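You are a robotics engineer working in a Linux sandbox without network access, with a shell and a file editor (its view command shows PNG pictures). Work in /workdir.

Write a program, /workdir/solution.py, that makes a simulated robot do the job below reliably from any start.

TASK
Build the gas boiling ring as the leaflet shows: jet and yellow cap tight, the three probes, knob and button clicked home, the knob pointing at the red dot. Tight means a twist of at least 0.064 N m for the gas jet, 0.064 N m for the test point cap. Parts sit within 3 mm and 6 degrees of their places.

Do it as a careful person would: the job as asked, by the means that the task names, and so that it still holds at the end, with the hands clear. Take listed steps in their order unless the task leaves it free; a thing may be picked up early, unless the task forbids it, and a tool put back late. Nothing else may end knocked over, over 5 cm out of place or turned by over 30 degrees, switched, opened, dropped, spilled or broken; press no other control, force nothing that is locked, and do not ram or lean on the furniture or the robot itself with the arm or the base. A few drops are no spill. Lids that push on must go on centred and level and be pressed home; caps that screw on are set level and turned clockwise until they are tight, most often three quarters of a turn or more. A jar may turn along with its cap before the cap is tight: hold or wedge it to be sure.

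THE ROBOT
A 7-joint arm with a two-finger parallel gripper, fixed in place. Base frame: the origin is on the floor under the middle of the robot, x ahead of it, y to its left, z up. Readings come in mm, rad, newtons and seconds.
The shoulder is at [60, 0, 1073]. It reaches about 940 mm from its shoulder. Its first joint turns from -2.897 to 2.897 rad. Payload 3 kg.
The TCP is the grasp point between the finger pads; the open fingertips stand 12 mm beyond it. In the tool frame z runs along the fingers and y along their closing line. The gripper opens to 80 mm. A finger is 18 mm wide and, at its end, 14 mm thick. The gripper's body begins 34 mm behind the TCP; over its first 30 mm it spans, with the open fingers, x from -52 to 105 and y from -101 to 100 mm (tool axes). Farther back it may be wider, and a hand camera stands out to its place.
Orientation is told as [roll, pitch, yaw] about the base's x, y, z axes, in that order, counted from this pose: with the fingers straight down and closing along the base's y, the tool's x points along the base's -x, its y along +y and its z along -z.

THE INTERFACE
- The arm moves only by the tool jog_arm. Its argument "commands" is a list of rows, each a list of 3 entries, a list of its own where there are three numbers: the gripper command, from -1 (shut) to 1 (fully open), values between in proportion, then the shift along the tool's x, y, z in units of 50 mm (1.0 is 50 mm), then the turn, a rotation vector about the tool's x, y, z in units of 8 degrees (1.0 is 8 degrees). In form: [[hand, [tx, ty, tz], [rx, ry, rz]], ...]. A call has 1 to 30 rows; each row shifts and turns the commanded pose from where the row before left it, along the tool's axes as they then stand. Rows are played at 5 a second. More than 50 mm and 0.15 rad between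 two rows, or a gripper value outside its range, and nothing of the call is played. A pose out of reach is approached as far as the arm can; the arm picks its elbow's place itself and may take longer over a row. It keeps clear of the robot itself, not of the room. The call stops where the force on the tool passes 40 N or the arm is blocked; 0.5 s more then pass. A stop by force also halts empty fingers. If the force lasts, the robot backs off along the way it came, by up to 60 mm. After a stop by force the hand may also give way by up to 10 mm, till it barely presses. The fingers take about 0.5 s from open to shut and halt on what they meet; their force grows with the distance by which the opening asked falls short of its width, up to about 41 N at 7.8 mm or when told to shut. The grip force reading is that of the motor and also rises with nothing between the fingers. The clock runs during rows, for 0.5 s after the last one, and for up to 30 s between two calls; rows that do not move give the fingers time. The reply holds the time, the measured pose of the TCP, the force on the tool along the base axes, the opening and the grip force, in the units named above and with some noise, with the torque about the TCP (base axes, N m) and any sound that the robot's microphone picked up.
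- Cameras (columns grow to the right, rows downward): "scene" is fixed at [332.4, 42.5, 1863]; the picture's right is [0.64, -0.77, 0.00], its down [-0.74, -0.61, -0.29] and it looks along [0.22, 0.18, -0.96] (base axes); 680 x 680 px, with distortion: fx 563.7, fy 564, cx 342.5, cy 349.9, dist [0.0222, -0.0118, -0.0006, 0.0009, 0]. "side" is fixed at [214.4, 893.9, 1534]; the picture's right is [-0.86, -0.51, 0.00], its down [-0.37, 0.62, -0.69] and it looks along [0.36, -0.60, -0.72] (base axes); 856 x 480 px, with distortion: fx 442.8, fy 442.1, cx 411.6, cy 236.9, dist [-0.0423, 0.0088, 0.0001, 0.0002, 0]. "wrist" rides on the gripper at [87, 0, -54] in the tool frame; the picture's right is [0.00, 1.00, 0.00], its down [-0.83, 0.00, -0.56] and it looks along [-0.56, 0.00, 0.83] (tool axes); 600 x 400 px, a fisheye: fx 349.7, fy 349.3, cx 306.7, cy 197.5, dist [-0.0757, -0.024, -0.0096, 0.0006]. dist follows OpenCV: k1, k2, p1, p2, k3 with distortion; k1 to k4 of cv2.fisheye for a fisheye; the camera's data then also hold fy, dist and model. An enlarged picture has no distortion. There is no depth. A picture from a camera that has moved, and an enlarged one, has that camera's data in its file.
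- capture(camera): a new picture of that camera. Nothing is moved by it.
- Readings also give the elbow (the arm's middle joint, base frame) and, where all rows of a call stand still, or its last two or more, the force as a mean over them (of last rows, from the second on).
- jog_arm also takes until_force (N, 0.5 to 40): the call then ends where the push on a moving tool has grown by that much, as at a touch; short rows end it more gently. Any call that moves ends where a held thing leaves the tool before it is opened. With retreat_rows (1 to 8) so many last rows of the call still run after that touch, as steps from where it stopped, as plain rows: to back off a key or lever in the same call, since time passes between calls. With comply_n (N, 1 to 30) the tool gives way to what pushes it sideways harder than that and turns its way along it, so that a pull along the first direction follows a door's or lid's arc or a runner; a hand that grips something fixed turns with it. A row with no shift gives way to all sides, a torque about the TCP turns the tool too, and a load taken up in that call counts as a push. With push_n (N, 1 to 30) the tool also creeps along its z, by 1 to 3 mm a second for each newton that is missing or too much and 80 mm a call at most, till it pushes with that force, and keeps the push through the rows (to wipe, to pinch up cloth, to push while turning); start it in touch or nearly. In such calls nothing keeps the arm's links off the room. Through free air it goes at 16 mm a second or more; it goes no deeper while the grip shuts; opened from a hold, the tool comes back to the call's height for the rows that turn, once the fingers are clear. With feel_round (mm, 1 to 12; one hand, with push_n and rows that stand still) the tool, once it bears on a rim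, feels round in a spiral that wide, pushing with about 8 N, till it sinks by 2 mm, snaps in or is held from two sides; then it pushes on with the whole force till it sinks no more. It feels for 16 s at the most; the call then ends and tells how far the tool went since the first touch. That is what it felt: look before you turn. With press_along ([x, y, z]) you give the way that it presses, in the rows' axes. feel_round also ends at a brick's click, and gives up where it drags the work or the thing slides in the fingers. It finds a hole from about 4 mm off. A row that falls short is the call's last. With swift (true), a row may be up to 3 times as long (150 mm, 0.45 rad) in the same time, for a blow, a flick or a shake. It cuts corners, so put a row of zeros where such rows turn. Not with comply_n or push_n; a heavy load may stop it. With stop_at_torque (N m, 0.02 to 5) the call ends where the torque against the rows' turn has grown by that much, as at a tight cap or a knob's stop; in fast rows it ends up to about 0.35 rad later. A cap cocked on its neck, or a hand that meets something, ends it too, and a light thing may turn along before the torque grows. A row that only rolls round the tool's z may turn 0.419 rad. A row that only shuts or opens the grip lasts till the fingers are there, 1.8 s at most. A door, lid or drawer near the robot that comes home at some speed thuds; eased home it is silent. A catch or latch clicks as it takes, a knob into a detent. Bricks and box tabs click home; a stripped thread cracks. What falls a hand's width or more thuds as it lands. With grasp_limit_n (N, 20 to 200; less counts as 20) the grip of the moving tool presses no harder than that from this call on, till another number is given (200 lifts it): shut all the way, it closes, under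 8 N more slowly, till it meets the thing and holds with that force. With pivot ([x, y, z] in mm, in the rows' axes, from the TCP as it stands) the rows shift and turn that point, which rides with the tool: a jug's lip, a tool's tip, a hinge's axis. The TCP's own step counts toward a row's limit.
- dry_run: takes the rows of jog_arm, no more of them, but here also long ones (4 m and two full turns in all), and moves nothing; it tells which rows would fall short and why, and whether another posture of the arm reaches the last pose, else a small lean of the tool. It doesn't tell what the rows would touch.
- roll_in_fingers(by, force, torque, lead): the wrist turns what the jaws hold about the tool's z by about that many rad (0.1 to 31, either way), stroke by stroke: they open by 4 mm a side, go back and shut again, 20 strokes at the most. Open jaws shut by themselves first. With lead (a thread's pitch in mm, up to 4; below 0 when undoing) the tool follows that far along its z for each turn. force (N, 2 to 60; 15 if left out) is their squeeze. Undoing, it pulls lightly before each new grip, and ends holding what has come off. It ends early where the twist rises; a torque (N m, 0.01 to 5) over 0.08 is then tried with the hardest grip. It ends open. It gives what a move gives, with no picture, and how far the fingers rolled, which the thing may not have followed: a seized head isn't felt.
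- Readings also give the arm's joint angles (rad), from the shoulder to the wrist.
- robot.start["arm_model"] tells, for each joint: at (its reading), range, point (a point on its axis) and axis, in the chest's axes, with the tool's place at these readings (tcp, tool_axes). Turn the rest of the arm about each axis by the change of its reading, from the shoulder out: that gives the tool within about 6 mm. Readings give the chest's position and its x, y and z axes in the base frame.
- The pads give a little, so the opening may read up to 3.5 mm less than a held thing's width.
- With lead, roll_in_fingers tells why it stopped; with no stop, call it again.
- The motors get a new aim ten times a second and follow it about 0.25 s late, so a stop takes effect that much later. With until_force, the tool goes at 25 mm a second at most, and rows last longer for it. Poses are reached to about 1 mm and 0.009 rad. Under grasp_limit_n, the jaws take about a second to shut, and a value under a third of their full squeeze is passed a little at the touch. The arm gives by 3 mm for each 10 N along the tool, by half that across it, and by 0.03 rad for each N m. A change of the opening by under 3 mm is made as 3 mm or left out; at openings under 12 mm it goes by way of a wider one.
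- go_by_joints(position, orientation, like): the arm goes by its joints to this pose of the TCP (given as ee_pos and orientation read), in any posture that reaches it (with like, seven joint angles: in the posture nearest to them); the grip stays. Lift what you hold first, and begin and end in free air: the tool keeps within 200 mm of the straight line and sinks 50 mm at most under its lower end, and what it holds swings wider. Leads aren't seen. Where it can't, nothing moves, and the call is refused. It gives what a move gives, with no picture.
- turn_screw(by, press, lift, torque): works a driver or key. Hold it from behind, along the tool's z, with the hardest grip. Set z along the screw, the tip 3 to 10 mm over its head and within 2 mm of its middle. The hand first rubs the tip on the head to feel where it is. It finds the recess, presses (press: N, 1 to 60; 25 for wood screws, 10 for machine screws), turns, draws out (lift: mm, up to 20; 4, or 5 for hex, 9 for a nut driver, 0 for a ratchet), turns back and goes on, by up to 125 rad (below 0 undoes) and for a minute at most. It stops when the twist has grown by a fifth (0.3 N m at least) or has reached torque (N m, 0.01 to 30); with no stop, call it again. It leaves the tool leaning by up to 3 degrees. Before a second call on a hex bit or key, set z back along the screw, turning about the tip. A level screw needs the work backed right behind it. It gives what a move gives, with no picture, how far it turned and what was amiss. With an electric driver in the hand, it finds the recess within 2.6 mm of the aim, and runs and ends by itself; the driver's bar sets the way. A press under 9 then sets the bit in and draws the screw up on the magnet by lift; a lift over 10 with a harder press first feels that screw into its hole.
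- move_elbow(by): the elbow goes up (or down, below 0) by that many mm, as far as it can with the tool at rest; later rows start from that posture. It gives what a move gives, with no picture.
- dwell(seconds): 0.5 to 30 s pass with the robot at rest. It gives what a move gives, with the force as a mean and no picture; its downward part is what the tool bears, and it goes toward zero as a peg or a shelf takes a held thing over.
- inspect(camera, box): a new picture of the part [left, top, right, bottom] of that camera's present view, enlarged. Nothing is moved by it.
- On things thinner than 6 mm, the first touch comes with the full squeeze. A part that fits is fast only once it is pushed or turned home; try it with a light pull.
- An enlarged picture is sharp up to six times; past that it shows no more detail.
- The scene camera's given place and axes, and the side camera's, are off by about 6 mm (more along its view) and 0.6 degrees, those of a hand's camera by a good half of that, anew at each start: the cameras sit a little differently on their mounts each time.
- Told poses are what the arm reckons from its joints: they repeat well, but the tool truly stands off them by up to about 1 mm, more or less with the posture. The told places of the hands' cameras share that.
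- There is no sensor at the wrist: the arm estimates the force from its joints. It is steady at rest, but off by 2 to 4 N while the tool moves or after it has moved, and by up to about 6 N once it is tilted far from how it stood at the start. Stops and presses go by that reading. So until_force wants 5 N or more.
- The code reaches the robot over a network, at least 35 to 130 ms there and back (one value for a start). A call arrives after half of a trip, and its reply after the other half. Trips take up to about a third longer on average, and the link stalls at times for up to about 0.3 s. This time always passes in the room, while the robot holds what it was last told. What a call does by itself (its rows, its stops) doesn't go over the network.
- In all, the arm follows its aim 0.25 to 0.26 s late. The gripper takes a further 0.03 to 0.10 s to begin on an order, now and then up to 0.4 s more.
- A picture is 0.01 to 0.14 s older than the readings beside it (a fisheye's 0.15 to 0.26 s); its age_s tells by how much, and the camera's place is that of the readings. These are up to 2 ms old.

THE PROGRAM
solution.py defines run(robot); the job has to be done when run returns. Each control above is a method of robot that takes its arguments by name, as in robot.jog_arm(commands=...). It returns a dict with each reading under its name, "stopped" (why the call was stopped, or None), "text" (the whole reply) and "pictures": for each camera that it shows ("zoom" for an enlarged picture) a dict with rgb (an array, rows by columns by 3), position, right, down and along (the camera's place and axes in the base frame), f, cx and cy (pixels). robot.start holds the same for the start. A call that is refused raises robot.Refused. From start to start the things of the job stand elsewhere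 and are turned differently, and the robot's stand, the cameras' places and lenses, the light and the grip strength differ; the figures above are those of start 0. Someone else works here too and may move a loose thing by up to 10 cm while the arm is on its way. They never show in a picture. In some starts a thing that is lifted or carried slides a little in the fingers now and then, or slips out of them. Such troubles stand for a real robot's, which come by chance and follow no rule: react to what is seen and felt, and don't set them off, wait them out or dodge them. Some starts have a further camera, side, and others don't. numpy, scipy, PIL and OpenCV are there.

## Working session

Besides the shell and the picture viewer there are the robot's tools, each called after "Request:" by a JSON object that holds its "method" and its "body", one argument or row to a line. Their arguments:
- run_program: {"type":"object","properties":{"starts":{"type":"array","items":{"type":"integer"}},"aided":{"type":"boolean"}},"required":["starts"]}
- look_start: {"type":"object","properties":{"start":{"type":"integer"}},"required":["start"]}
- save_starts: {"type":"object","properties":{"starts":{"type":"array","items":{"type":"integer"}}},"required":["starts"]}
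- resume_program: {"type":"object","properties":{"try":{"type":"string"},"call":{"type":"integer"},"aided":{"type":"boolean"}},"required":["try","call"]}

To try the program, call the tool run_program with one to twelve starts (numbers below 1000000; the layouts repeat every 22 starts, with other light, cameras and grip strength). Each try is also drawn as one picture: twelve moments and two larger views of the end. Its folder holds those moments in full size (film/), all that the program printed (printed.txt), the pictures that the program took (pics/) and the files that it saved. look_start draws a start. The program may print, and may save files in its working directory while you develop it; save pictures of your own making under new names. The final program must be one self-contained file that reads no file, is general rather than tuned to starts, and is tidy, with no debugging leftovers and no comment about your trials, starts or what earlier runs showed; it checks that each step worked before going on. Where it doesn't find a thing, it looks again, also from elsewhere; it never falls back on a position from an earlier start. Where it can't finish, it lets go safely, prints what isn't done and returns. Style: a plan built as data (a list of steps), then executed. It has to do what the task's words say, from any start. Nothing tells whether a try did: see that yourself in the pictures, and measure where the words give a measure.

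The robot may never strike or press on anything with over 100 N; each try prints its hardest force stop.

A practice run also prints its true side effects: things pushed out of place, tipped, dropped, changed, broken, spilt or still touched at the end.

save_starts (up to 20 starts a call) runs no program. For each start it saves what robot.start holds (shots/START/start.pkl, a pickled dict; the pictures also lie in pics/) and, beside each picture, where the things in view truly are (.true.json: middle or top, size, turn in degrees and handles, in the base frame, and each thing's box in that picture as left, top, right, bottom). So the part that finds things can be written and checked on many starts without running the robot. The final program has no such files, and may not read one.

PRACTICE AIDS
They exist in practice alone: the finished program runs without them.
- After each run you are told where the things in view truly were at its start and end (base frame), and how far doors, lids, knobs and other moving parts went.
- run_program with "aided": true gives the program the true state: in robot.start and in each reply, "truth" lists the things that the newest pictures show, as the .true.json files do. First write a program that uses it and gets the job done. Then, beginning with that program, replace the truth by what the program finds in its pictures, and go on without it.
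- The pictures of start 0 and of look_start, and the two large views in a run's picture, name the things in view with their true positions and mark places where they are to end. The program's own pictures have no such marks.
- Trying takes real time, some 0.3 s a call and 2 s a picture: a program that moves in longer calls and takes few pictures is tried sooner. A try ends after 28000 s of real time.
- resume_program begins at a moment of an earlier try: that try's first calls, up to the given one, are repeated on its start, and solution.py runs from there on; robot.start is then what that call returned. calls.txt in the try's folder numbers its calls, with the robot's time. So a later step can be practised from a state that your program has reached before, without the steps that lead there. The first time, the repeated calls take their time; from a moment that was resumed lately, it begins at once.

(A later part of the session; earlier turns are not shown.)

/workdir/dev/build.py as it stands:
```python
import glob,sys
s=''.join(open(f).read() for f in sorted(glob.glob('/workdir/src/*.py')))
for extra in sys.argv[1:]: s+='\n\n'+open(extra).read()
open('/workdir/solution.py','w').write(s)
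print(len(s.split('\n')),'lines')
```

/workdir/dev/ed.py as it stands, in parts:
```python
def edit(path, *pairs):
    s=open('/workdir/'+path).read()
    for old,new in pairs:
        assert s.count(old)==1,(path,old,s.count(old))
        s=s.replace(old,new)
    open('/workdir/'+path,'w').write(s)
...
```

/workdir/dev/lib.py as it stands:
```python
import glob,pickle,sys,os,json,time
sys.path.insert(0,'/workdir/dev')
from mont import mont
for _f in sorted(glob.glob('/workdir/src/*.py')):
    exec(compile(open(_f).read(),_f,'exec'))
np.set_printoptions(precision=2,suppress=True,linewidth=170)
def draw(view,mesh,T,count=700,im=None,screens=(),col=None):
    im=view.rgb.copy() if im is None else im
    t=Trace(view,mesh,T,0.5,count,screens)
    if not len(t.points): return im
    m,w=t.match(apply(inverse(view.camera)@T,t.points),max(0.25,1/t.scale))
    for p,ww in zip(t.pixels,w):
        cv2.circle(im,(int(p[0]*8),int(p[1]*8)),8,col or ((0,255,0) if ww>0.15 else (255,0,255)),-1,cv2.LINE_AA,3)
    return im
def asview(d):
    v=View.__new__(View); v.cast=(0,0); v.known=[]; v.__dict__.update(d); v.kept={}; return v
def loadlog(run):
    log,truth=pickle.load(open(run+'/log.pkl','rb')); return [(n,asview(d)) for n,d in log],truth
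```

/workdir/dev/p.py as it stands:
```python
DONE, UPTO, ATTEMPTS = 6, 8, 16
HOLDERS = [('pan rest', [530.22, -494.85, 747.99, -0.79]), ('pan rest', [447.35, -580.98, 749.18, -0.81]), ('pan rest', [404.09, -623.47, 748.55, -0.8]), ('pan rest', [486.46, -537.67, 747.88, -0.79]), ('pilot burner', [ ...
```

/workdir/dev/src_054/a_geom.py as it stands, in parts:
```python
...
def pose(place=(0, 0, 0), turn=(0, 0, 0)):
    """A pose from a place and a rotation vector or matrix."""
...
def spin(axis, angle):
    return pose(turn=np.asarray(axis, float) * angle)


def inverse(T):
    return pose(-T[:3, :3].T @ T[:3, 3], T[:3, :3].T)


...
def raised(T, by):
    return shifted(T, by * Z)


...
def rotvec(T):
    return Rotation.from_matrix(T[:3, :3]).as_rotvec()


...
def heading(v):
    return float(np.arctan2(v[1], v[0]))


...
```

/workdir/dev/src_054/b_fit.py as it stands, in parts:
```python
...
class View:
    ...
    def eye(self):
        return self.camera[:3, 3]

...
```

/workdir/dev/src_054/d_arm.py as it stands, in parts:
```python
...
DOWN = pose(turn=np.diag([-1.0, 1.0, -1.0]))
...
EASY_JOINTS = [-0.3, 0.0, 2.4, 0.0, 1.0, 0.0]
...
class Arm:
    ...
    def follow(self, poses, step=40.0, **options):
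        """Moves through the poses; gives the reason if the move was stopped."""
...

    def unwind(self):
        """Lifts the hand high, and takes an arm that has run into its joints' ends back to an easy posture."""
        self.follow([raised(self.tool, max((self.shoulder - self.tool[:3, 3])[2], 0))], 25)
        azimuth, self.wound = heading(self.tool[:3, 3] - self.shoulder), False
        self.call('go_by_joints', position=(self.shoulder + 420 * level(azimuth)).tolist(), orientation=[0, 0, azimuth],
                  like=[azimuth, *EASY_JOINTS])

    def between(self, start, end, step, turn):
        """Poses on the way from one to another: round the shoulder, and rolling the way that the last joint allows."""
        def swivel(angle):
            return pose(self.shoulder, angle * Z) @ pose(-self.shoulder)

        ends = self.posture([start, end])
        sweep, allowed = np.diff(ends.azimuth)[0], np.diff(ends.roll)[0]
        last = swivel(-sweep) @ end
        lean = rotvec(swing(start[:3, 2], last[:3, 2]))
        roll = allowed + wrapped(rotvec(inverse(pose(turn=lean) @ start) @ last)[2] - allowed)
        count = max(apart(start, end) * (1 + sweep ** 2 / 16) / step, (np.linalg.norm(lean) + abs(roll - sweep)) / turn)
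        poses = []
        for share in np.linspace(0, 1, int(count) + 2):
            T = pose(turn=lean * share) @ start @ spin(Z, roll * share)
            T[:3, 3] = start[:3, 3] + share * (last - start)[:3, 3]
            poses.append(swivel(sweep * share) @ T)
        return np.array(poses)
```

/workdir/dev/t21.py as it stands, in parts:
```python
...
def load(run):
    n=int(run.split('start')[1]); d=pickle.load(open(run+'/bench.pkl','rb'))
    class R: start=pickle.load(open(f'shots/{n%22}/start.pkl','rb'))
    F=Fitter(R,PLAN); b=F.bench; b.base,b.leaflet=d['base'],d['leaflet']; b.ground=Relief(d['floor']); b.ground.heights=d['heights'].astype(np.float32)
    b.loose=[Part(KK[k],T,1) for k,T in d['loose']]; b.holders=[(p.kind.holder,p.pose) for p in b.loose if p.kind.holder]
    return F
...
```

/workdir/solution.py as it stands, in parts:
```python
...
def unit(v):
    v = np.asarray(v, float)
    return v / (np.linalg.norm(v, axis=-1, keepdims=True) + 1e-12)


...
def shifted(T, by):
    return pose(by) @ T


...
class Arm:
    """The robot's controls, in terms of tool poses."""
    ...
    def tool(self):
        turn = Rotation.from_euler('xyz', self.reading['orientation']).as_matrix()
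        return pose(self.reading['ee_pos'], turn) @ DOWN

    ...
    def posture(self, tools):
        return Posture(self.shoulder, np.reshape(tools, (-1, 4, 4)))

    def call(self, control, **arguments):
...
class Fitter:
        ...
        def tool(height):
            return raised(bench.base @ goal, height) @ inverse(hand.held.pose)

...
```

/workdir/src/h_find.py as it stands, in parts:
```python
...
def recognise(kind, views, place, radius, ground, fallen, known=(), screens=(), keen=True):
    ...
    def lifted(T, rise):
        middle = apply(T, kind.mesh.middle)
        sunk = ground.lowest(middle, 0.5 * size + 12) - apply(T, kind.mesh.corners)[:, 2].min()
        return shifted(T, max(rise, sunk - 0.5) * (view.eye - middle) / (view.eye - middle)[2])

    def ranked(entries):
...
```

```bash
cd /workdir && echo HITCHES; grep -H "HITCH" runs/04[5-9]_*/trace.txt runs/05[1245]_*/trace.txt | grep -v 055_start104 | sed 's/.*HITCH //; s/[0-9.]\+/N/g' | cut -c1-90 | sort | uniq -c | sort -rn; echo; grep -c "out of reach" runs/0[345]*/trace.txt | grep -v ":0"; grep -H "go_by_joints" runs/0[345]*/trace.txt | grep -v 055_start104 | cut -c1-160; grep -H "stays" runs/04[5-9]_*/printed.txt runs/05*/printed.txt; python - <<'EOF'
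import pickle,glob,numpy as np
np.set_printoptions(precision=3,suppress=True,linewidth=150)
s=pickle.load(open(sorted(glob.glob('/workdir/shots/*/start.pkl'))[0],'rb'))
for k,v in s['arm_model'].items(): print(k,np.array(v) if not isinstance(v,str) else v)
print([k for k in s], s['chest axes'])
EOF
python dev/show.py runs/055_start107 54,57,60,62,65,68 3 480; cat dev/res.py dev/mkp.py
```

```text
HITCHES
     18 the arm was stopped: stopped in row N: the held thing left the tool; the commanded pose is
     15 the thermocouple is not seen in the fingers
      7 the hand has no room to take the burner body
      5 the gas jet is not seen in the fingers
      5 the arm does not reach the place
      4 the hand has no room to set the gas jet down
      4 the fingers shut on N mm, not on the gas jet
      3 the gas jet stays N mm over its seat
      2 the spill ring is not seen in the fingers
      2 the spill ring does not sit right
      2 the knob bezel stays N mm over its seat
      2 the hand has no room to set the knob bezel down
      2 the burner body is no longer where it was seen
      1 the thermocouple does not click
      1 the spill ring is not to be seen
      1 the spill ring is no longer where it was seen
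      1 the spark button is no longer where it was seen
      1 the gas knob is no longer where it was seen
      1 the gas jet is no longer where it was seen
      1 the fingers shut on N mm, not on the test point cap
      1 the fingers met something N mm over the gas jet
      1 the burner cap is no longer where it was seen
      1 the arm was stopped: stopped in row N: the force on the tool passed its limit at N N (the 
      1 go_by_joints was refused: it found no way there; nothing moved

runs/044_start49/trace.txt:3
runs/046_start52/trace.txt:12
runs/051_start77/trace.txt:2
runs/055_start103/trace.txt:3
runs/055_start104/trace.txt:72
runs/044_start49/trace.txt:[452]     go_by_joints {} [479.6, 7.8, 1073.2] F [-0.5, 1.5, -0.9] w 29.9 []
runs/045_start50/trace.txt:[448]     go_by_joints {} [476.1, 53.6, 1072.9] F [-0.2, 2.0, 1.5] w 26.1 []
runs/046_start52/trace.txt:[109]     go_by_joints {} [311.1, 336.1, 1073.1] F [0.4, 0.8, 0.3] w 41.0 []
runs/046_start52/trace.txt:[130]     go_by_joints {} [315.3, 332.7, 1073.5] F [-1.0, 0.2, -1.5] w 41.0 []
runs/046_start52/trace.txt:[142]     go_by_joints {} [308.1, 338.3, 1073.4] F [0.1, 1.1, -0.8] w 41.0 []
runs/047_start61/trace.txt:[452] HITCH go_by_joints was refused: it found no way there; nothing moved
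runs/047_start61/trace.txt:[484]     go_by_joints {} [400.0, -245.6, 1073.1] F [-1.3, -4.4, -1.9] w 74.0 []
runs/051_start77/trace.txt:[54]     go_by_joints {} [459.4, -131.2, 1073.1] F [-1.4, -2.5, -0.2] w 31.5 []
runs/055_start103/trace.txt:[59]     go_by_joints {} [432.8, 194.7, 1072.8] F [-0.2, 0.7, 2.8] w 32.0 []
runs/055_start103/trace.txt:[512]     go_by_joints {} [479.3, -15.9, 1072.6] F [0.1, 0.4, 1.1] w 11.3 []
runs/055_start105/trace.txt:[466]     go_by_joints {} [391.5, -258.1, 1072.4] F [0.2, -1.0, 1.0] w 71.8 []
runs/052_start85/printed.txt:gas jet: the gas jet stays 8.0 mm over its seat
runs/052_start85/printed.txt:gas jet: the gas jet stays 7.6 mm over its seat
runs/052_start85/printed.txt:gas jet: the gas jet stays 7.9 mm over its seat
runs/055_start107/printed.txt:knob bezel: the knob bezel stays 3.6 mm over its seat
runs/055_start107/printed.txt:knob bezel: the knob bezel stays 4.2 mm over its seat
at [-0.374 -0.526 -0.166  2.637 -0.097  1.026 -0.467]
range [[-2.862  2.862]
 [-1.728  1.728]
 [-2.862  2.862]
 [ 0.105  3.037]
 [-2.862  2.862]
 [-0.576  3.124]
 [-3.648  2.077]]
point [[  60.     0.     0. ]
 [  60.     0.     0. ]
 [ -87.7   58.   273.3]
 [ -27.2   19.6  314.1]
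 [ 300.4 -154.7  185.5]
 [ 300.4 -154.7  185.5]
 [ 379.  -194.5   78.6]]
axis [[ 0.     0.     1.   ]
 [ 0.366  0.931  0.   ]
 [-0.467  0.184  0.865]
 [ 0.493  0.866  0.083]
 [ 0.764 -0.386 -0.518]
 [ 0.451  0.893 -0.   ]
 [ 0.001 -0.    -1.   ]]
slides [False False False False False False False]
tcp [ 379.1 -194.5  -21.4]
tool_axes [[-1.     0.    -0.001]
 [ 0.     1.    -0.   ]
 [ 0.001 -0.    -1.   ]]
['stopped', 'text', 'clock', 'ee_pos', 'orientation', 'force', 'torque', 'grip_width', 'finger_force', 'joint angles', 'elbow', 'chest position', 'chest axes', 'pictures', 'arm_model'] [[1.0, -0.0004, 0.0], [0.0004, 1.0, 0.0], [0.0, 0.0, 1.0]]
# resume: the first DONE steps count as fitted, and only UPTO steps are done
def _run(robot):
    robot.start = {**robot.start, **robot.dwell(seconds=0.5), 'pictures': robot.capture(camera='wrist')['pictures']}
    fitter = Fitter(robot, PLAN)
    fitter.bench.fitted = {s: s.seat for s in PLAN[:DONE]}
    fitter.bench.holders = [(REST_HOLDER if k == 'pan rest' else PROBE_HOLDER, spot(*v)) for k, v in globals().get('HOLDERS', [])]
    built = fitter.bench.built
    fitter.bench.built = lambda: built() if fitter.bench.base is not None else []
    if fitter.prepare():
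        while fitter.left() and PLAN.index(fitter.left()[0]) < UPTO and fitter.perform(fitter.left()[0]): pass
        fitter.withdraw()
    print('left', [s.name for s in fitter.left()])
# writes dev/p.py for a resume: run DONE UPTO ATTEMPTS
import sys,pickle,numpy as np
d=pickle.load(open(sys.argv[1]+'/bench.pkl','rb'))
H=[(k,[round(float(x),2) for x in (*T[:3,3],np.arctan2(T[1,0],T[0,0]))]) for k,T in d['loose'] if k in('pan rest','igniter','thermocouple','pilot burner')]
open('/workdir/dev/p.py','w').write(f"DONE, UPTO, ATTEMPTS = {sys.argv[2]}, {sys.argv[3]}, {sys.argv[4]}\nHOLDERS = {H}\n")
```

View /workdir/v/a.png

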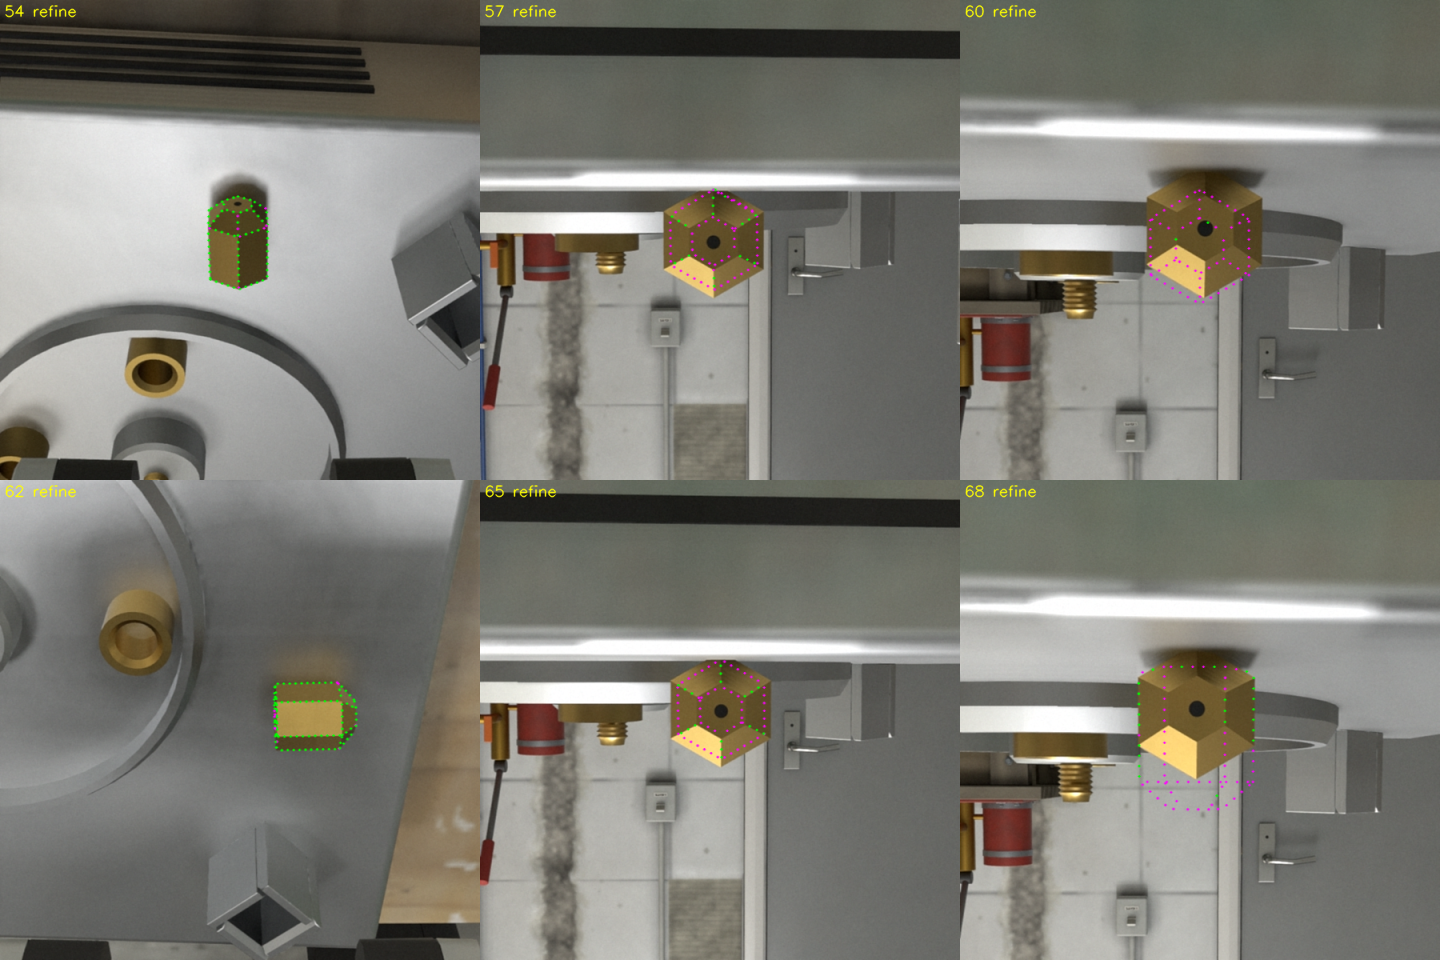

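```bash
cd /workdir && cat > /tmp/e.py <<'EOF'
import sys; sys.path.insert(0,'/workdir/dev')
from ed import edit
edit('src/h_find.py',
("""        return shifted(T, max(rise, sunk - 0.5) * (view.eye - middle) / (view.eye - middle)[2])
""","""        ray = unit(view.eye - middle)
        return shifted(T, max(rise, sunk - 0.5) * (ray / ray[2] if ray[2] > 0.4 else Z))
"""))
EOF
python /tmp/e.py; cp solution.py dev/solution_055.py; cat > dev/x2.py <<'EOF'
np.set_printoptions(precision=2, suppress=True, linewidth=200)
def run(robot):
    print(list(robot.start))
    arm = Arm(robot)
    r = arm.call('dwell', seconds=0.5)
    print(r['text'])
    p = arm.posture(arm.tool); print('model roll', p.roll, 'strain', p.strain, 'az', p.azimuth)
    print({k: np.array(v).round(2).tolist() for k, v in robot.start['arm_model'].items()})
    print(robot.dry_run(commands=[[-1,(arm.tool[:3,:3].T@(200*Z)/50).tolist(),[0,0,0]]])['text'])
EOF
python dev/build.py dev/x2.py; sed -n 44,56p runs/055_start104/calls.txt
```

```text
2431 lines
44 131.4 s jog_arm
45 132.8 s jog_arm
46 134.2 s jog_arm
47 140.9 s jog_arm
48 143.8 s jog_arm
49 144.8 s jog_arm
50 144.8 s inspect
51 146.2 s jog_arm
52 147.2 s jog_arm
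53 148.3 s dwell
54 150.2 s jog_arm
55 157.2 s jog_arm
56 159.6 s jog_arm
```

Request:
{"method": "resume_program", "body": {
  "try": "055_start104",
  "call": 51
}}

```text
start 104: the program crashed; ended at 147 s after 1 calls; force stops 0; side effects: ring jet is still touched; picture: runs/056_start104/film.png
truly, at the start (base frame, mm): gas boiling ring middle [347.0, 549.0, 788.0], turned -40.0 degrees; spill ring middle [121.0, 755.0, 757.0], turned 50.0 degrees; burner body middle [-103.0, 736.0, 770.0], turned -60.0 degrees; flame ring middle [7.0, 666.0, 757.0], turned -37.0 degrees; burner cap middle [50.0, 540.0, 749.0], turned -157.0 degrees; pan rest middle [546.0, 438.0, 787.0], turned 47.0 degrees; pan rest middle [590.0, 397.0, 787.0], turned 47.0 degrees; pan rest middle [634.0, 356.0, 787.0], turned 47.0 degrees; pan rest middle [677.0, 315.0, 787.0], turned 47.0 degrees; knob bezel middle [398.0, 316.0, 752.0], turned -10.0 degrees; gas jet middle [640.0, 160.0, 747.0], turned -150.0 degrees; igniter middle [522.0, 326.0, 774.0], turned -43.0 degrees; thermocouple middle [563.0, 288.0, 776.0], turned -43.0 degrees; pilot burner middle [482.0, 363.0, 773.0], turned -43.0 degrees; gas knob middle [484.0, 252.0, 762.0], turned -18.0 degrees; spark button middle [543.0, 231.0, 756.0], turned -43.0 degrees
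truly, at the end (base frame, mm): gas boiling ring middle [347.0, 549.0, 788.0], turned -40.0 degrees; spill ring middle [121.0, 755.0, 757.0], turned 50.0 degrees; burner body middle [-103.0, 736.0, 770.0], turned -60.0 degrees; flame ring middle [7.0, 666.0, 757.0], turned -37.0 degrees; burner cap middle [50.0, 540.0, 749.0], turned -157.0 degrees; pan rest middle [546.0, 438.0, 787.0], turned 47.0 degrees; pan rest middle [590.0, 397.0, 787.0], turned 47.0 degrees; pan rest middle [634.0, 356.0, 787.0], turned 47.0 degrees; pan rest middle [677.0, 315.0, 787.0], turned 47.0 degrees; knob bezel middle [398.0, 316.0, 752.0], turned -10.0 degrees; gas jet middle [259.0, 496.0, 863.0], turned 105.0 degrees; igniter middle [522.0, 326.0, 774.0], turned -43.0 degrees; thermocouple middle [563.0, 288.0, 776.0], turned -43.0 degrees; pilot burner middle [482.0, 363.0, 773.0], turned -43.0 degrees; gas knob middle [484.0, 252.0, 762.0], turned -18.0 degrees; spark button middle [543.0, 231.0, 756.0], turned -43.0 degrees
['stopped', 'text', 'clock', 'ee_pos', 'orientation', 'force', 'torque', 'grip_width', 'finger_force', 'joint angles', 'elbow', 'out of reach, approached as far as the arm can', "joints allow a turn about the tool's z of", 'chest position', 'chest axes', 'pictures', 'arm_model']
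clock: 147.3
ee_pos: [247.7, 493.4, 869.3]
orientation: [0.122, -0.964, 0.106]
force: [0.9, -0.4, 0.4]
mean force: [0.89, -0.38, 0.4]
torque: [0.14, 0.07, -0.11]
grip_width: 15.4
finger_force: 35.6
joint angles: [1.792, 0.323, -0.414, 2.368, -1.574, 0.737, -3.639]
elbow: [54.2, 175.0, 1348.9]
chest position: [-0.1, -0.1, 1073.1]
chest axes: [[1.0, 0.0, 0.0], [0.0, 1.0, 0.0], [0.0, 0.0, 1.0]]
model roll [-3.49] strain [inf] az [1.4]
Traceback (most recent call last):
  File "solution.py", line 2429, in run
    print({k: np.array(v).round(2).tolist() for k, v in robot.start['arm_model'].items()})
              ~~~~~~~~~~~~~~~~~^^^
numpy._core._exceptions._UFuncOutputCastingError: Cannot cast ufunc 'multiply' output from dtype('float64') to dtype('bool') with casting rule 'same_kind'
```

```bash
cd /workdir && cat > /tmp/e.py <<'EOF'
import sys; sys.path.insert(0,'/workdir/dev')
from ed import edit
src=open('src/d_arm.py').read()
old=src[src.index("    def unwind(self):"):src.index("    def between(self")]
new='''    def tool_at(self, joints):
        """Roughly where the tool stands at those joint angles."""
        start, model = self.robot.start, self.robot.start['arm_model']
        T = pose(start['chest position'], np.transpose(start['chest axes']))
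        for angle, point, axis in zip(joints - model['at'], model['point'], model['axis']):
            T = T @ pose(point) @ spin(axis, angle) @ inverse(pose(point))
        return T @ pose(model['tcp'], np.transpose(model['tool_axes']))

    def unwind(self):
        """Lifts the hand high, and takes an arm that has run into its joints' ends back to an easy posture."""
        self.follow([raised(self.tool, max((self.shoulder - self.tool[:3, 3])[2], 0))], 25)
        reach, self.wound = self.tool[:3, 3] - self.shoulder, False
        least, most = np.transpose(self.robot.start['arm_model']['range'])
        high = np.clip(self.reading['joint angles'], least + 0.1, most - 0.1)
        high[1] += min(reach[2], 0) / np.linalg.norm(reach)
        for joints in np.linspace(high, [heading(reach), *EASY_JOINTS], 4):
            tool = self.tool_at(joints)
            turn = Rotation.from_matrix((tool @ DOWN)[:3, :3]).as_euler('xyz').tolist()
            with contextlib.suppress(self.robot.Refused):
                self.reading = self.robot.go_by_joints(position=tool[:3, 3].tolist(), orientation=turn,
                                                       like=joints.tolist())

'''
edit('src/d_arm.py',(old,new))
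EOF
python /tmp/e.py; cat > dev/x2.py <<'EOF'
np.set_printoptions(precision=2, suppress=True, linewidth=200)
def run(robot):
    arm = Arm(robot); arm.grip = -1
    arm.call('dwell', seconds=0.5)
    q = np.array(arm.reading['joint angles']); T = arm.tool_at(q)
    print(q, 'fk error', (T - arm.tool)[:3, 3], rotvec(inverse(T) @ arm.tool))
    print('easy', arm.tool_at(np.array([0, *EASY_JOINTS])))
    inner = robot.go_by_joints
    def go(**k):
        try: r = inner(**k)
        except robot.Refused as e: print('REFUSED', e, np.array(k['position']), np.array(k['like'])); raise
        print(r['clock'], np.array(k['position']), np.array(k['like']), '->', r['ee_pos'], r['joint angles'], r['grip_width'], r['stopped']); return r
    robot.go_by_joints = go
    arm.unwind()
EOF
python dev/build.py dev/x2.py
```

```text
2451 lines
```

Request:
{"method": "resume_program", "body": {
  "try": "055_start104",
  "call": 51
}}

```text
start 104: the program ran to its end; ended at 157 s after 6 calls; force stops 0; side effects: ring jet is still touched; picture: runs/057_start104/film.png
truly, at the start (base frame, mm): gas boiling ring middle [347.0, 549.0, 788.0], turned -40.0 degrees; spill ring middle [121.0, 755.0, 757.0], turned 50.0 degrees; burner body middle [-103.0, 736.0, 770.0], turned -60.0 degrees; flame ring middle [7.0, 666.0, 757.0], turned -37.0 degrees; burner cap middle [50.0, 540.0, 749.0], turned -157.0 degrees; pan rest middle [546.0, 438.0, 787.0], turned 47.0 degrees; pan rest middle [590.0, 397.0, 787.0], turned 47.0 degrees; pan rest middle [634.0, 356.0, 787.0], turned 47.0 degrees; pan rest middle [677.0, 315.0, 787.0], turned 47.0 degrees; knob bezel middle [398.0, 316.0, 752.0], turned -10.0 degrees; gas jet middle [640.0, 160.0, 747.0],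 turned -150.0 degrees; igniter middle [522.0, 326.0, 774.0], turned -43.0 degrees; thermocouple middle [563.0, 288.0, 776.0], turned -43.0 degrees; pilot burner middle [482.0, 363.0, 773.0], turned -43.0 degrees; gas knob middle [484.0, 252.0, 762.0], turned -18.0 degrees; spark button middle [543.0, 231.0, 756.0], turned -43.0 degrees
truly, at the end (base frame, mm): gas boiling ring middle [347.0, 549.0, 788.0], turned -40.0 degrees; spill ring middle [121.0, 755.0, 757.0], turned 50.0 degrees; burner body middle [-103.0, 736.0, 770.0], turned -60.0 degrees; flame ring middle [7.0, 666.0, 757.0], turned -37.0 degrees; burner cap middle [50.0, 540.0, 749.0], turned -157.0 degrees; pan rest middle [546.0, 438.0, 787.0], turned 47.0 degrees; pan rest middle [590.0, 397.0, 787.0], turned 47.0 degrees; pan rest middle [634.0, 356.0, 787.0], turned 47.0 degrees; pan rest middle [677.0, 315.0, 787.0], turned 47.0 degrees; knob bezel middle [398.0, 316.0, 752.0], turned -10.0 degrees; gas jet middle [224.0, 426.0, 1061.0], turned 162.0 degrees; igniter middle [522.0, 326.0, 774.0], turned -43.0 degrees; thermocouple middle [563.0, 288.0, 776.0], turned -43.0 degrees; pilot burner middle [482.0, 363.0, 773.0], turned -43.0 degrees; gas knob middle [484.0, 252.0, 762.0], turned -18.0 degrees; spark button middle [543.0, 231.0, 756.0], turned -43.0 degrees
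[ 1.79  0.32 -0.41  2.37 -1.57  0.74 -3.64] fk error [ 1.04 -0.25  0.86] [-0.  0. -0.]
easy [[  -1.      0.      0.04  514.99]
 [   0.      1.      0.     -0.17]
 [  -0.04    0.     -1.   1073.52]
 [   0.      0.      0.      1.  ]]
149.7 [ 229.7   527.34 1008.73] [ 2.09 -0.02 -0.72  2.4  -1.56  0.67 -3.55] -> [229.8, 527.5, 1009.1] [2.063, -0.016, -0.7, 2.396, -1.559, 0.667, -3.55] 15.4 None
152.4 [ 259.02  485.79 1027.12] [ 1.79 -0.11 -0.48  2.4  -1.04  0.78 -2.37] -> [258.8, 486.2, 1027.1] [1.775, -0.108, -0.461, 2.396, -1.038, 0.782, -2.365] 15.4 None
155.0 [ 255.55  445.81 1046.66] [ 1.5  -0.21 -0.24  2.4  -0.52  0.89 -1.18] -> [255.6, 446.1, 1046.2] [1.51, -0.206, -0.251, 2.4, -0.522, 0.89, -1.182] 15.4 None
157.3 [ 223.34  424.63 1073.52] [ 1.2 -0.3  0.   2.4  0.   1.   0. ] -> [223.3, 424.6, 1074.0] [1.211, -0.302, -0.007, 2.4, -0.002, 1.0, -0.003] 15.2 None
```

Request:
{"method": "resume_program", "body": {
  "try": "055_start104",
  "call": 97
}}

```text
start 104: the program ran to its end; ended at 252 s after 6 calls; force stops 0; side effects: ring jet is still touched; picture: runs/058_start104/film.png
truly, at the start (base frame, mm): gas boiling ring middle [347.0, 549.0, 788.0], turned -40.0 degrees; spill ring middle [121.0, 755.0, 757.0], turned 50.0 degrees; burner body middle [-103.0, 736.0, 770.0], turned -60.0 degrees; flame ring middle [7.0, 666.0, 757.0], turned -37.0 degrees; burner cap middle [50.0, 540.0, 749.0], turned -157.0 degrees; pan rest middle [546.0, 438.0, 787.0], turned 47.0 degrees; pan rest middle [590.0, 397.0, 787.0], turned 47.0 degrees; pan rest middle [634.0, 356.0, 787.0], turned 47.0 degrees; pan rest middle [677.0, 315.0, 787.0], turned 47.0 degrees; knob bezel middle [398.0, 316.0, 752.0], turned -10.0 degrees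; gas jet middle [640.0, 160.0, 747.0], turned -150.0 degrees; igniter middle [522.0, 326.0, 774.0], turned -43.0 degrees; thermocouple middle [563.0, 288.0, 776.0], turned -43.0 degrees; pilot burner middle [482.0, 363.0, 773.0], turned -43.0 degrees; gas knob middle [484.0, 252.0, 762.0], turned -18.0 degrees; spark button middle [543.0, 231.0, 756.0], turned -43.0 degrees
truly, at the end (base frame, mm): gas boiling ring middle [347.0, 549.0, 788.0], turned -40.0 degrees; spill ring middle [121.0, 755.0, 757.0], turned 50.0 degrees; burner body middle [-103.0, 736.0, 770.0], turned -60.0 degrees; flame ring middle [7.0, 666.0, 757.0], turned -37.0 degrees; burner cap middle [50.0, 540.0, 749.0], turned -157.0 degrees; pan rest middle [546.0, 438.0, 787.0], turned 47.0 degrees; pan rest middle [590.0, 397.0, 787.0], turned 47.0 degrees; pan rest middle [634.0, 356.0, 787.0], turned 47.0 degrees; pan rest middle [677.0, 315.0, 787.0], turned 47.0 degrees; knob bezel middle [398.0, 316.0, 752.0], turned -10.0 degrees; gas jet middle [375.0, 501.0, 926.0], turned 163.0 degrees; igniter middle [522.0, 326.0, 774.0], turned -43.0 degrees; thermocouple middle [563.0, 288.0, 776.0], turned -43.0 degrees; pilot burner middle [482.0, 363.0, 773.0], turned -43.0 degrees; gas knob middle [484.0, 252.0, 762.0], turned -18.0 degrees; spark button middle [543.0, 231.0, 756.0], turned -43.0 degrees
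[-1.09 -0.72  2.    1.77 -2.83 -0.57 -3.66] fk error [ 0.45 -0.54  0.3 ] [-0. -0. -0.]
easy [[  -1.      0.      0.04  514.99]
 [   0.      1.      0.     -0.17]
 [  -0.04    0.     -1.   1073.52]
 [   0.      0.      0.      1.  ]]
251.7 [367.61 497.72 933.65] [-1.07 -0.87  1.98  1.77 -2.76 -0.48 -3.55] -> [367.3, 498.1, 934.0] [-1.07, -0.873, 1.986, 1.773, -2.772, -0.478, -3.543] 15.8 None
REFUSED it found no way there; nothing moved [ 275.14  612.85 1227.66] [-0.37 -0.68  1.32  1.98 -1.84  0.02 -2.37]
REFUSED it found no way there; nothing moved [ 350.36  482.88 1324.08] [ 0.33 -0.49  0.66  2.19 -0.92  0.51 -1.18]
REFUSED it found no way there; nothing moved [ 294.97  389.59 1073.52] [ 1.03 -0.3   0.    2.4   0.    1.    0.  ]
```

```bash
cd /workdir && cat > /tmp/e.py <<'EOF'
import sys; sys.path.insert(0,'/workdir/dev')
from ed import edit
src=open('src/d_arm.py').read()
old=src[src.index("    def unwind(self):"):src.index("    def between(self")]
new='''    def hoisted(self, joints):
        """Those joint angles, with the shoulder's changed so as to bring a low tool up to the shoulder's height."""
        choices = joints + np.linspace(-0.5, 0.5, 21)[:, None] * np.eye(7)[1]
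        return min(choices, key=lambda choice: abs(choice[1] - joints[1])
                   + max(self.shoulder[2] - self.tool_at(choice)[2, 3], 0) / 100)

    def unwind(self):
        """Lifts the hand high, and takes an arm that has run into its joints' ends back to an easy posture."""
        self.follow([raised(self.tool, max((self.shoulder - self.tool[:3, 3])[2], 0))], 25)
        least, most = np.transpose(self.robot.start['arm_model']['range'])
        first = np.clip(self.reading['joint angles'], least + 0.1, most - 0.1)
        last, self.wound = [heading(self.tool[:3, 3] - self.shoulder), *EASY_JOINTS], False
        for joints in map(self.hoisted, np.linspace(first, last, 2 + int(np.abs(last - first).max() / 0.5))):
            tool = self.tool_at(joints)
            turn = Rotation.from_matrix((tool @ DOWN)[:3, :3]).as_euler('xyz').tolist()
            with contextlib.suppress(self.robot.Refused):
                self.reading = self.robot.go_by_joints(position=tool[:3, 3].tolist(), orientation=turn,
                                                       like=joints.tolist())

'''
edit('src/d_arm.py',(old,new))
EOF
python /tmp/e.py; python dev/build.py dev/x2.py
```

```text
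2456 lines
```

Request:
{"method": "resume_program", "body": {
  "try": "055_start104",
  "call": 97
}}

```text
start 104: the program ran to its end; ended at 254 s after 11 calls; force stops 0; side effects: ring jet is still touched; picture: runs/059_start104/film.png
truly, at the start (base frame, mm): gas boiling ring middle [347.0, 549.0, 788.0], turned -40.0 degrees; spill ring middle [121.0, 755.0, 757.0], turned 50.0 degrees; burner body middle [-103.0, 736.0, 770.0], turned -60.0 degrees; flame ring middle [7.0, 666.0, 757.0], turned -37.0 degrees; burner cap middle [50.0, 540.0, 749.0], turned -157.0 degrees; pan rest middle [546.0, 438.0, 787.0], turned 47.0 degrees; pan rest middle [590.0, 397.0, 787.0], turned 47.0 degrees; pan rest middle [634.0, 356.0, 787.0], turned 47.0 degrees; pan rest middle [677.0, 315.0, 787.0], turned 47.0 degrees; knob bezel middle [398.0, 316.0, 752.0], turned -10.0 degrees; gas jet middle [640.0, 160.0, 747.0], turned -150.0 degrees; igniter middle [522.0, 326.0, 774.0], turned -43.0 degrees; thermocouple middle [563.0, 288.0, 776.0], turned -43.0 degrees; pilot burner middle [482.0, 363.0, 773.0], turned -43.0 degrees; gas knob middle [484.0, 252.0, 762.0], turned -18.0 degrees; spark button middle [543.0, 231.0, 756.0], turned -43.0 degrees
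truly, at the end (base frame, mm): gas boiling ring middle [347.0, 549.0, 788.0], turned -40.0 degrees; spill ring middle [121.0, 755.0, 757.0], turned 50.0 degrees; burner body middle [-103.0, 736.0, 770.0], turned -60.0 degrees; flame ring middle [7.0, 666.0, 757.0], turned -37.0 degrees; burner cap middle [50.0, 540.0, 749.0], turned -157.0 degrees; pan rest middle [546.0, 438.0, 787.0], turned 47.0 degrees; pan rest middle [590.0, 397.0, 787.0], turned 47.0 degrees; pan rest middle [634.0, 356.0, 787.0], turned 47.0 degrees; pan rest middle [677.0, 315.0, 787.0], turned 47.0 degrees; knob bezel middle [398.0, 316.0, 752.0], turned -10.0 degrees; gas jet middle [328.0, 583.0, 1068.0], turned 129.0 degrees; igniter middle [522.0, 326.0, 774.0], turned -43.0 degrees; thermocouple middle [563.0, 288.0, 776.0], turned -43.0 degrees; pilot burner middle [482.0, 363.0, 773.0], turned -43.0 degrees; gas knob middle [484.0, 252.0, 762.0], turned -18.0 degrees; spark button middle [543.0, 231.0, 756.0], turned -43.0 degrees
[-1.09 -0.72  2.    1.77 -2.83 -0.57 -3.66] fk error [ 0.45 -0.54  0.3 ] [-0. -0. -0.]
easy [[  -1.      0.      0.04  514.99]
 [   0.      1.      0.     -0.17]
 [  -0.04    0.     -1.   1073.52]
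 [   0.      0.      0.      1.  ]]
251.9 [ 352.29  525.68 1075.76] [-1.07 -0.42  1.98  1.77 -2.76 -0.48 -3.55] -> [352.1, 525.4, 1076.1] [-1.054, -0.428, 1.948, 1.782, -2.704, -0.482, -3.604] 15.8 None
253.3 [ 320.08  576.73 1073.04] [-0.81 -0.61  1.74  1.85 -2.42 -0.29 -3.1 ] -> [320.4, 576.5, 1073.4] [-0.806, -0.607, 1.737, 1.855, -2.423, -0.284, -3.103] 15.8 None
REFUSED it found no way there; nothing moved [ 294.8   608.34 1162.59] [-0.55 -0.61  1.49  1.93 -2.07 -0.11 -2.66]
REFUSED it found no way there; nothing moved [ 292.76  599.69 1258.26] [-0.28 -0.56  1.24  2.01 -1.73  0.08 -2.22]
REFUSED it found no way there; nothing moved [ 316.52  558.5  1316.21] [-0.02 -0.51  0.99  2.09 -1.38  0.26 -1.77]
REFUSED it found no way there; nothing moved [ 352.21  504.45 1315.07] [ 0.24 -0.46  0.74  2.17 -1.04  0.45 -1.33]
REFUSED it found no way there; nothing moved [ 373.43  455.41 1256.14] [ 0.5  -0.4   0.5   2.24 -0.69  0.63 -0.89]
REFUSED it found no way there; nothing moved [ 356.35  418.01 1163.8 ] [ 0.77 -0.35  0.25  2.32 -0.35  0.82 -0.44]
REFUSED it found no way there; nothing moved [ 294.97  389.59 1073.52] [ 1.03 -0.3   0.    2.4   0.    1.    0.  ]
```

```bash
cd /workdir && cat > dev/x3.py <<'EOF'
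np.set_printoptions(precision=2, suppress=True, linewidth=200)
def run(robot):
    arm = Arm(robot); arm.grip = -1
    arm.call('dwell', seconds=0.5)
    least, most = np.transpose(robot.start['arm_model']['range'])
    first = np.clip(arm.reading['joint angles'], least + 0.1, most - 0.1)
    last = [heading(arm.tool[:3, 3] - arm.shoulder), *EASY_JOINTS]
    for joints in map(arm.hoisted, np.linspace(first, last, 2 + int(np.abs(last - first).max() / 0.5))):
        tool = arm.tool_at(joints)
        turn = Rotation.from_matrix((tool @ DOWN)[:3, :3]).as_euler('xyz').tolist()
        try:
            arm.reading = robot.go_by_joints(position=tool[:3, 3].tolist(), orientation=turn, like=joints.tolist()); how = 'joints'
        except robot.Refused as e:
            how = 'rows'; s = arm.follow([tool]); print('   ', s, arm.reading.get('out of reach, approached as far as the arm can'))
        print(how, tool[:3, 3], np.array(turn), 'z', tool[:3, 2], joints, '->', arm.reading['ee_pos'], arm.reading['joint angles'], arm.reading['elbow'])
EOF
python dev/build.py dev/x3.py
```

```text
2457 lines
```

Request:
{"method": "resume_program", "body": {
  "try": "055_start104",
  "call": 97
}}

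```text
start 104: the program ran to its end; ended at 265 s after 12 calls; force stops 0; side effects: ring jet is still touched; picture: runs/060_start104/film.png
truly, at the start (base frame, mm): gas boiling ring middle [347.0, 549.0, 788.0], turned -40.0 degrees; spill ring middle [121.0, 755.0, 757.0], turned 50.0 degrees; burner body middle [-103.0, 736.0, 770.0], turned -60.0 degrees; flame ring middle [7.0, 666.0, 757.0], turned -37.0 degrees; burner cap middle [50.0, 540.0, 749.0], turned -157.0 degrees; pan rest middle [546.0, 438.0, 787.0], turned 47.0 degrees; pan rest middle [590.0, 397.0, 787.0], turned 47.0 degrees; pan rest middle [634.0, 356.0, 787.0], turned 47.0 degrees; pan rest middle [677.0, 315.0, 787.0], turned 47.0 degrees; knob bezel middle [398.0, 316.0, 752.0], turned -10.0 degrees; gas jet middle [640.0, 160.0, 747.0], turned -150.0 degrees; igniter middle [522.0, 326.0, 774.0], turned -43.0 degrees; thermocouple middle [563.0, 288.0, 776.0], turned -43.0 degrees; pilot burner middle [482.0, 363.0, 773.0], turned -43.0 degrees; gas knob middle [484.0, 252.0, 762.0], turned -18.0 degrees; spark button middle [543.0, 231.0, 756.0], turned -43.0 degrees
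truly, at the end (base frame, mm): gas boiling ring middle [347.0, 549.0, 788.0], turned -40.0 degrees; spill ring middle [121.0, 755.0, 757.0], turned 50.0 degrees; burner body middle [-103.0, 736.0, 770.0], turned -60.0 degrees; flame ring middle [7.0, 666.0, 757.0], turned -37.0 degrees; burner cap middle [50.0, 540.0, 749.0], turned -157.0 degrees; pan rest middle [546.0, 438.0, 787.0], turned 47.0 degrees; pan rest middle [590.0, 397.0, 787.0], turned 47.0 degrees; pan rest middle [634.0, 356.0, 787.0], turned 47.0 degrees; pan rest middle [677.0, 315.0, 787.0], turned 47.0 degrees; knob bezel middle [398.0, 316.0, 752.0], turned -10.0 degrees; gas jet middle [296.0, 391.0, 1062.0], turned 149.0 degrees; igniter middle [522.0, 326.0, 774.0], turned -43.0 degrees; thermocouple middle [563.0, 288.0, 776.0], turned -43.0 degrees; pilot burner middle [482.0, 363.0, 773.0], turned -43.0 degrees; gas knob middle [484.0, 252.0, 762.0], turned -18.0 degrees; spark button middle [543.0, 231.0, 756.0], turned -43.0 degrees
joints [ 353.31  526.1  1070.42] [-0.38 -0.65  1.35] z [ 0.48  0.47 -0.74] [-1.09 -0.42  2.    1.77 -2.76 -0.48 -3.55] -> [353.3, 526.4, 1070.3] [-1.07, -0.442, 1.962, 1.778, -2.695, -0.482, -3.602] [48.0, 180.1, 1345.0]
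joints [ 321.8   576.75 1078.75] [ 0.25 -0.93  0.48] z [ 0.57  0.58 -0.58] [-0.83 -0.57  1.75  1.85 -2.42 -0.29 -3.1 ] -> [322.2, 576.3, 1079.5] [-0.827, -0.571, 1.751, 1.85, -2.412, -0.295, -3.107] [-4.0, 189.8, 1330.9]
    None None
rows [ 296.3   609.23 1157.17] [ 1.14 -0.6  -0.53] z [ 0.66  0.67 -0.34] [-0.56 -0.62  1.5   1.93 -2.07 -0.11 -2.66] -> [295.6, 609.8, 1156.4] [-0.536, -0.555, 1.504, 1.974, -1.955, -0.049, -2.836] [-36.9, 153.2, 1343.9]
    None None
rows [ 293.36  601.07 1254.96] [ 1.41  0.21 -0.89] z [ 0.74  0.65 -0.16] [-0.3  -0.56  1.25  2.01 -1.73  0.08 -2.22] -> [292.9, 600.5, 1254.7] [-0.197, -0.442, 1.227, 2.025, -1.765, 0.19, -2.271] [-33.0, 97.9, 1370.1]
joints [ 316.38  559.62 1315.  ] [ 1.3   1.06 -1.25] z [ 0.84  0.52 -0.13] [-0.03 -0.51  1.    2.09 -1.38  0.26 -1.77] -> [316.3, 559.3, 1315.1] [-0.021, -0.504, 0.995, 2.086, -1.4, 0.269, -1.763] [-52.0, 72.0, 1371.0]
joints [ 351.89  504.95 1315.32] [-0.8   1.12  2.68] z [ 0.88  0.37 -0.3 ] [ 0.23 -0.46  0.75  2.16 -1.04  0.45 -1.33] -> [351.1, 504.8, 1314.6] [0.248, -0.456, 0.742, 2.164, -1.045, 0.456, -1.325] [-35.1, 33.1, 1384.0]
joints [ 373.38  455.43 1256.92] [-0.87  0.39  2.18] z [ 0.77  0.23 -0.6 ] [ 0.5  -0.41  0.5   2.24 -0.69  0.63 -0.89] -> [372.8, 455.8, 1256.4] [0.501, -0.405, 0.497, 2.244, -0.691, 0.627, -0.89] [-10.0, 6.9, 1392.0]
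joints [ 356.58  417.88 1164.36] [-0.5  -0.09  1.67] z [ 0.46  0.13 -0.88] [ 0.76 -0.35  0.25  2.32 -0.35  0.82 -0.44] -> [356.1, 418.0, 1164.1] [0.747, -0.356, 0.265, 2.323, -0.335, 0.812, -0.45] [19.0, -8.0, 1397.0]
joints [ 295.22  389.43 1073.52] [ 0.   -0.04  1.03] z [ 0.02  0.04 -1.  ] [ 1.03 -0.3   0.    2.4   0.    1.    0.  ] -> [295.2, 389.6, 1073.2] [0.993, -0.3, 0.035, 2.4, 0.007, 1.002, -0.009] [49.9, -11.1, 1399.1]
```

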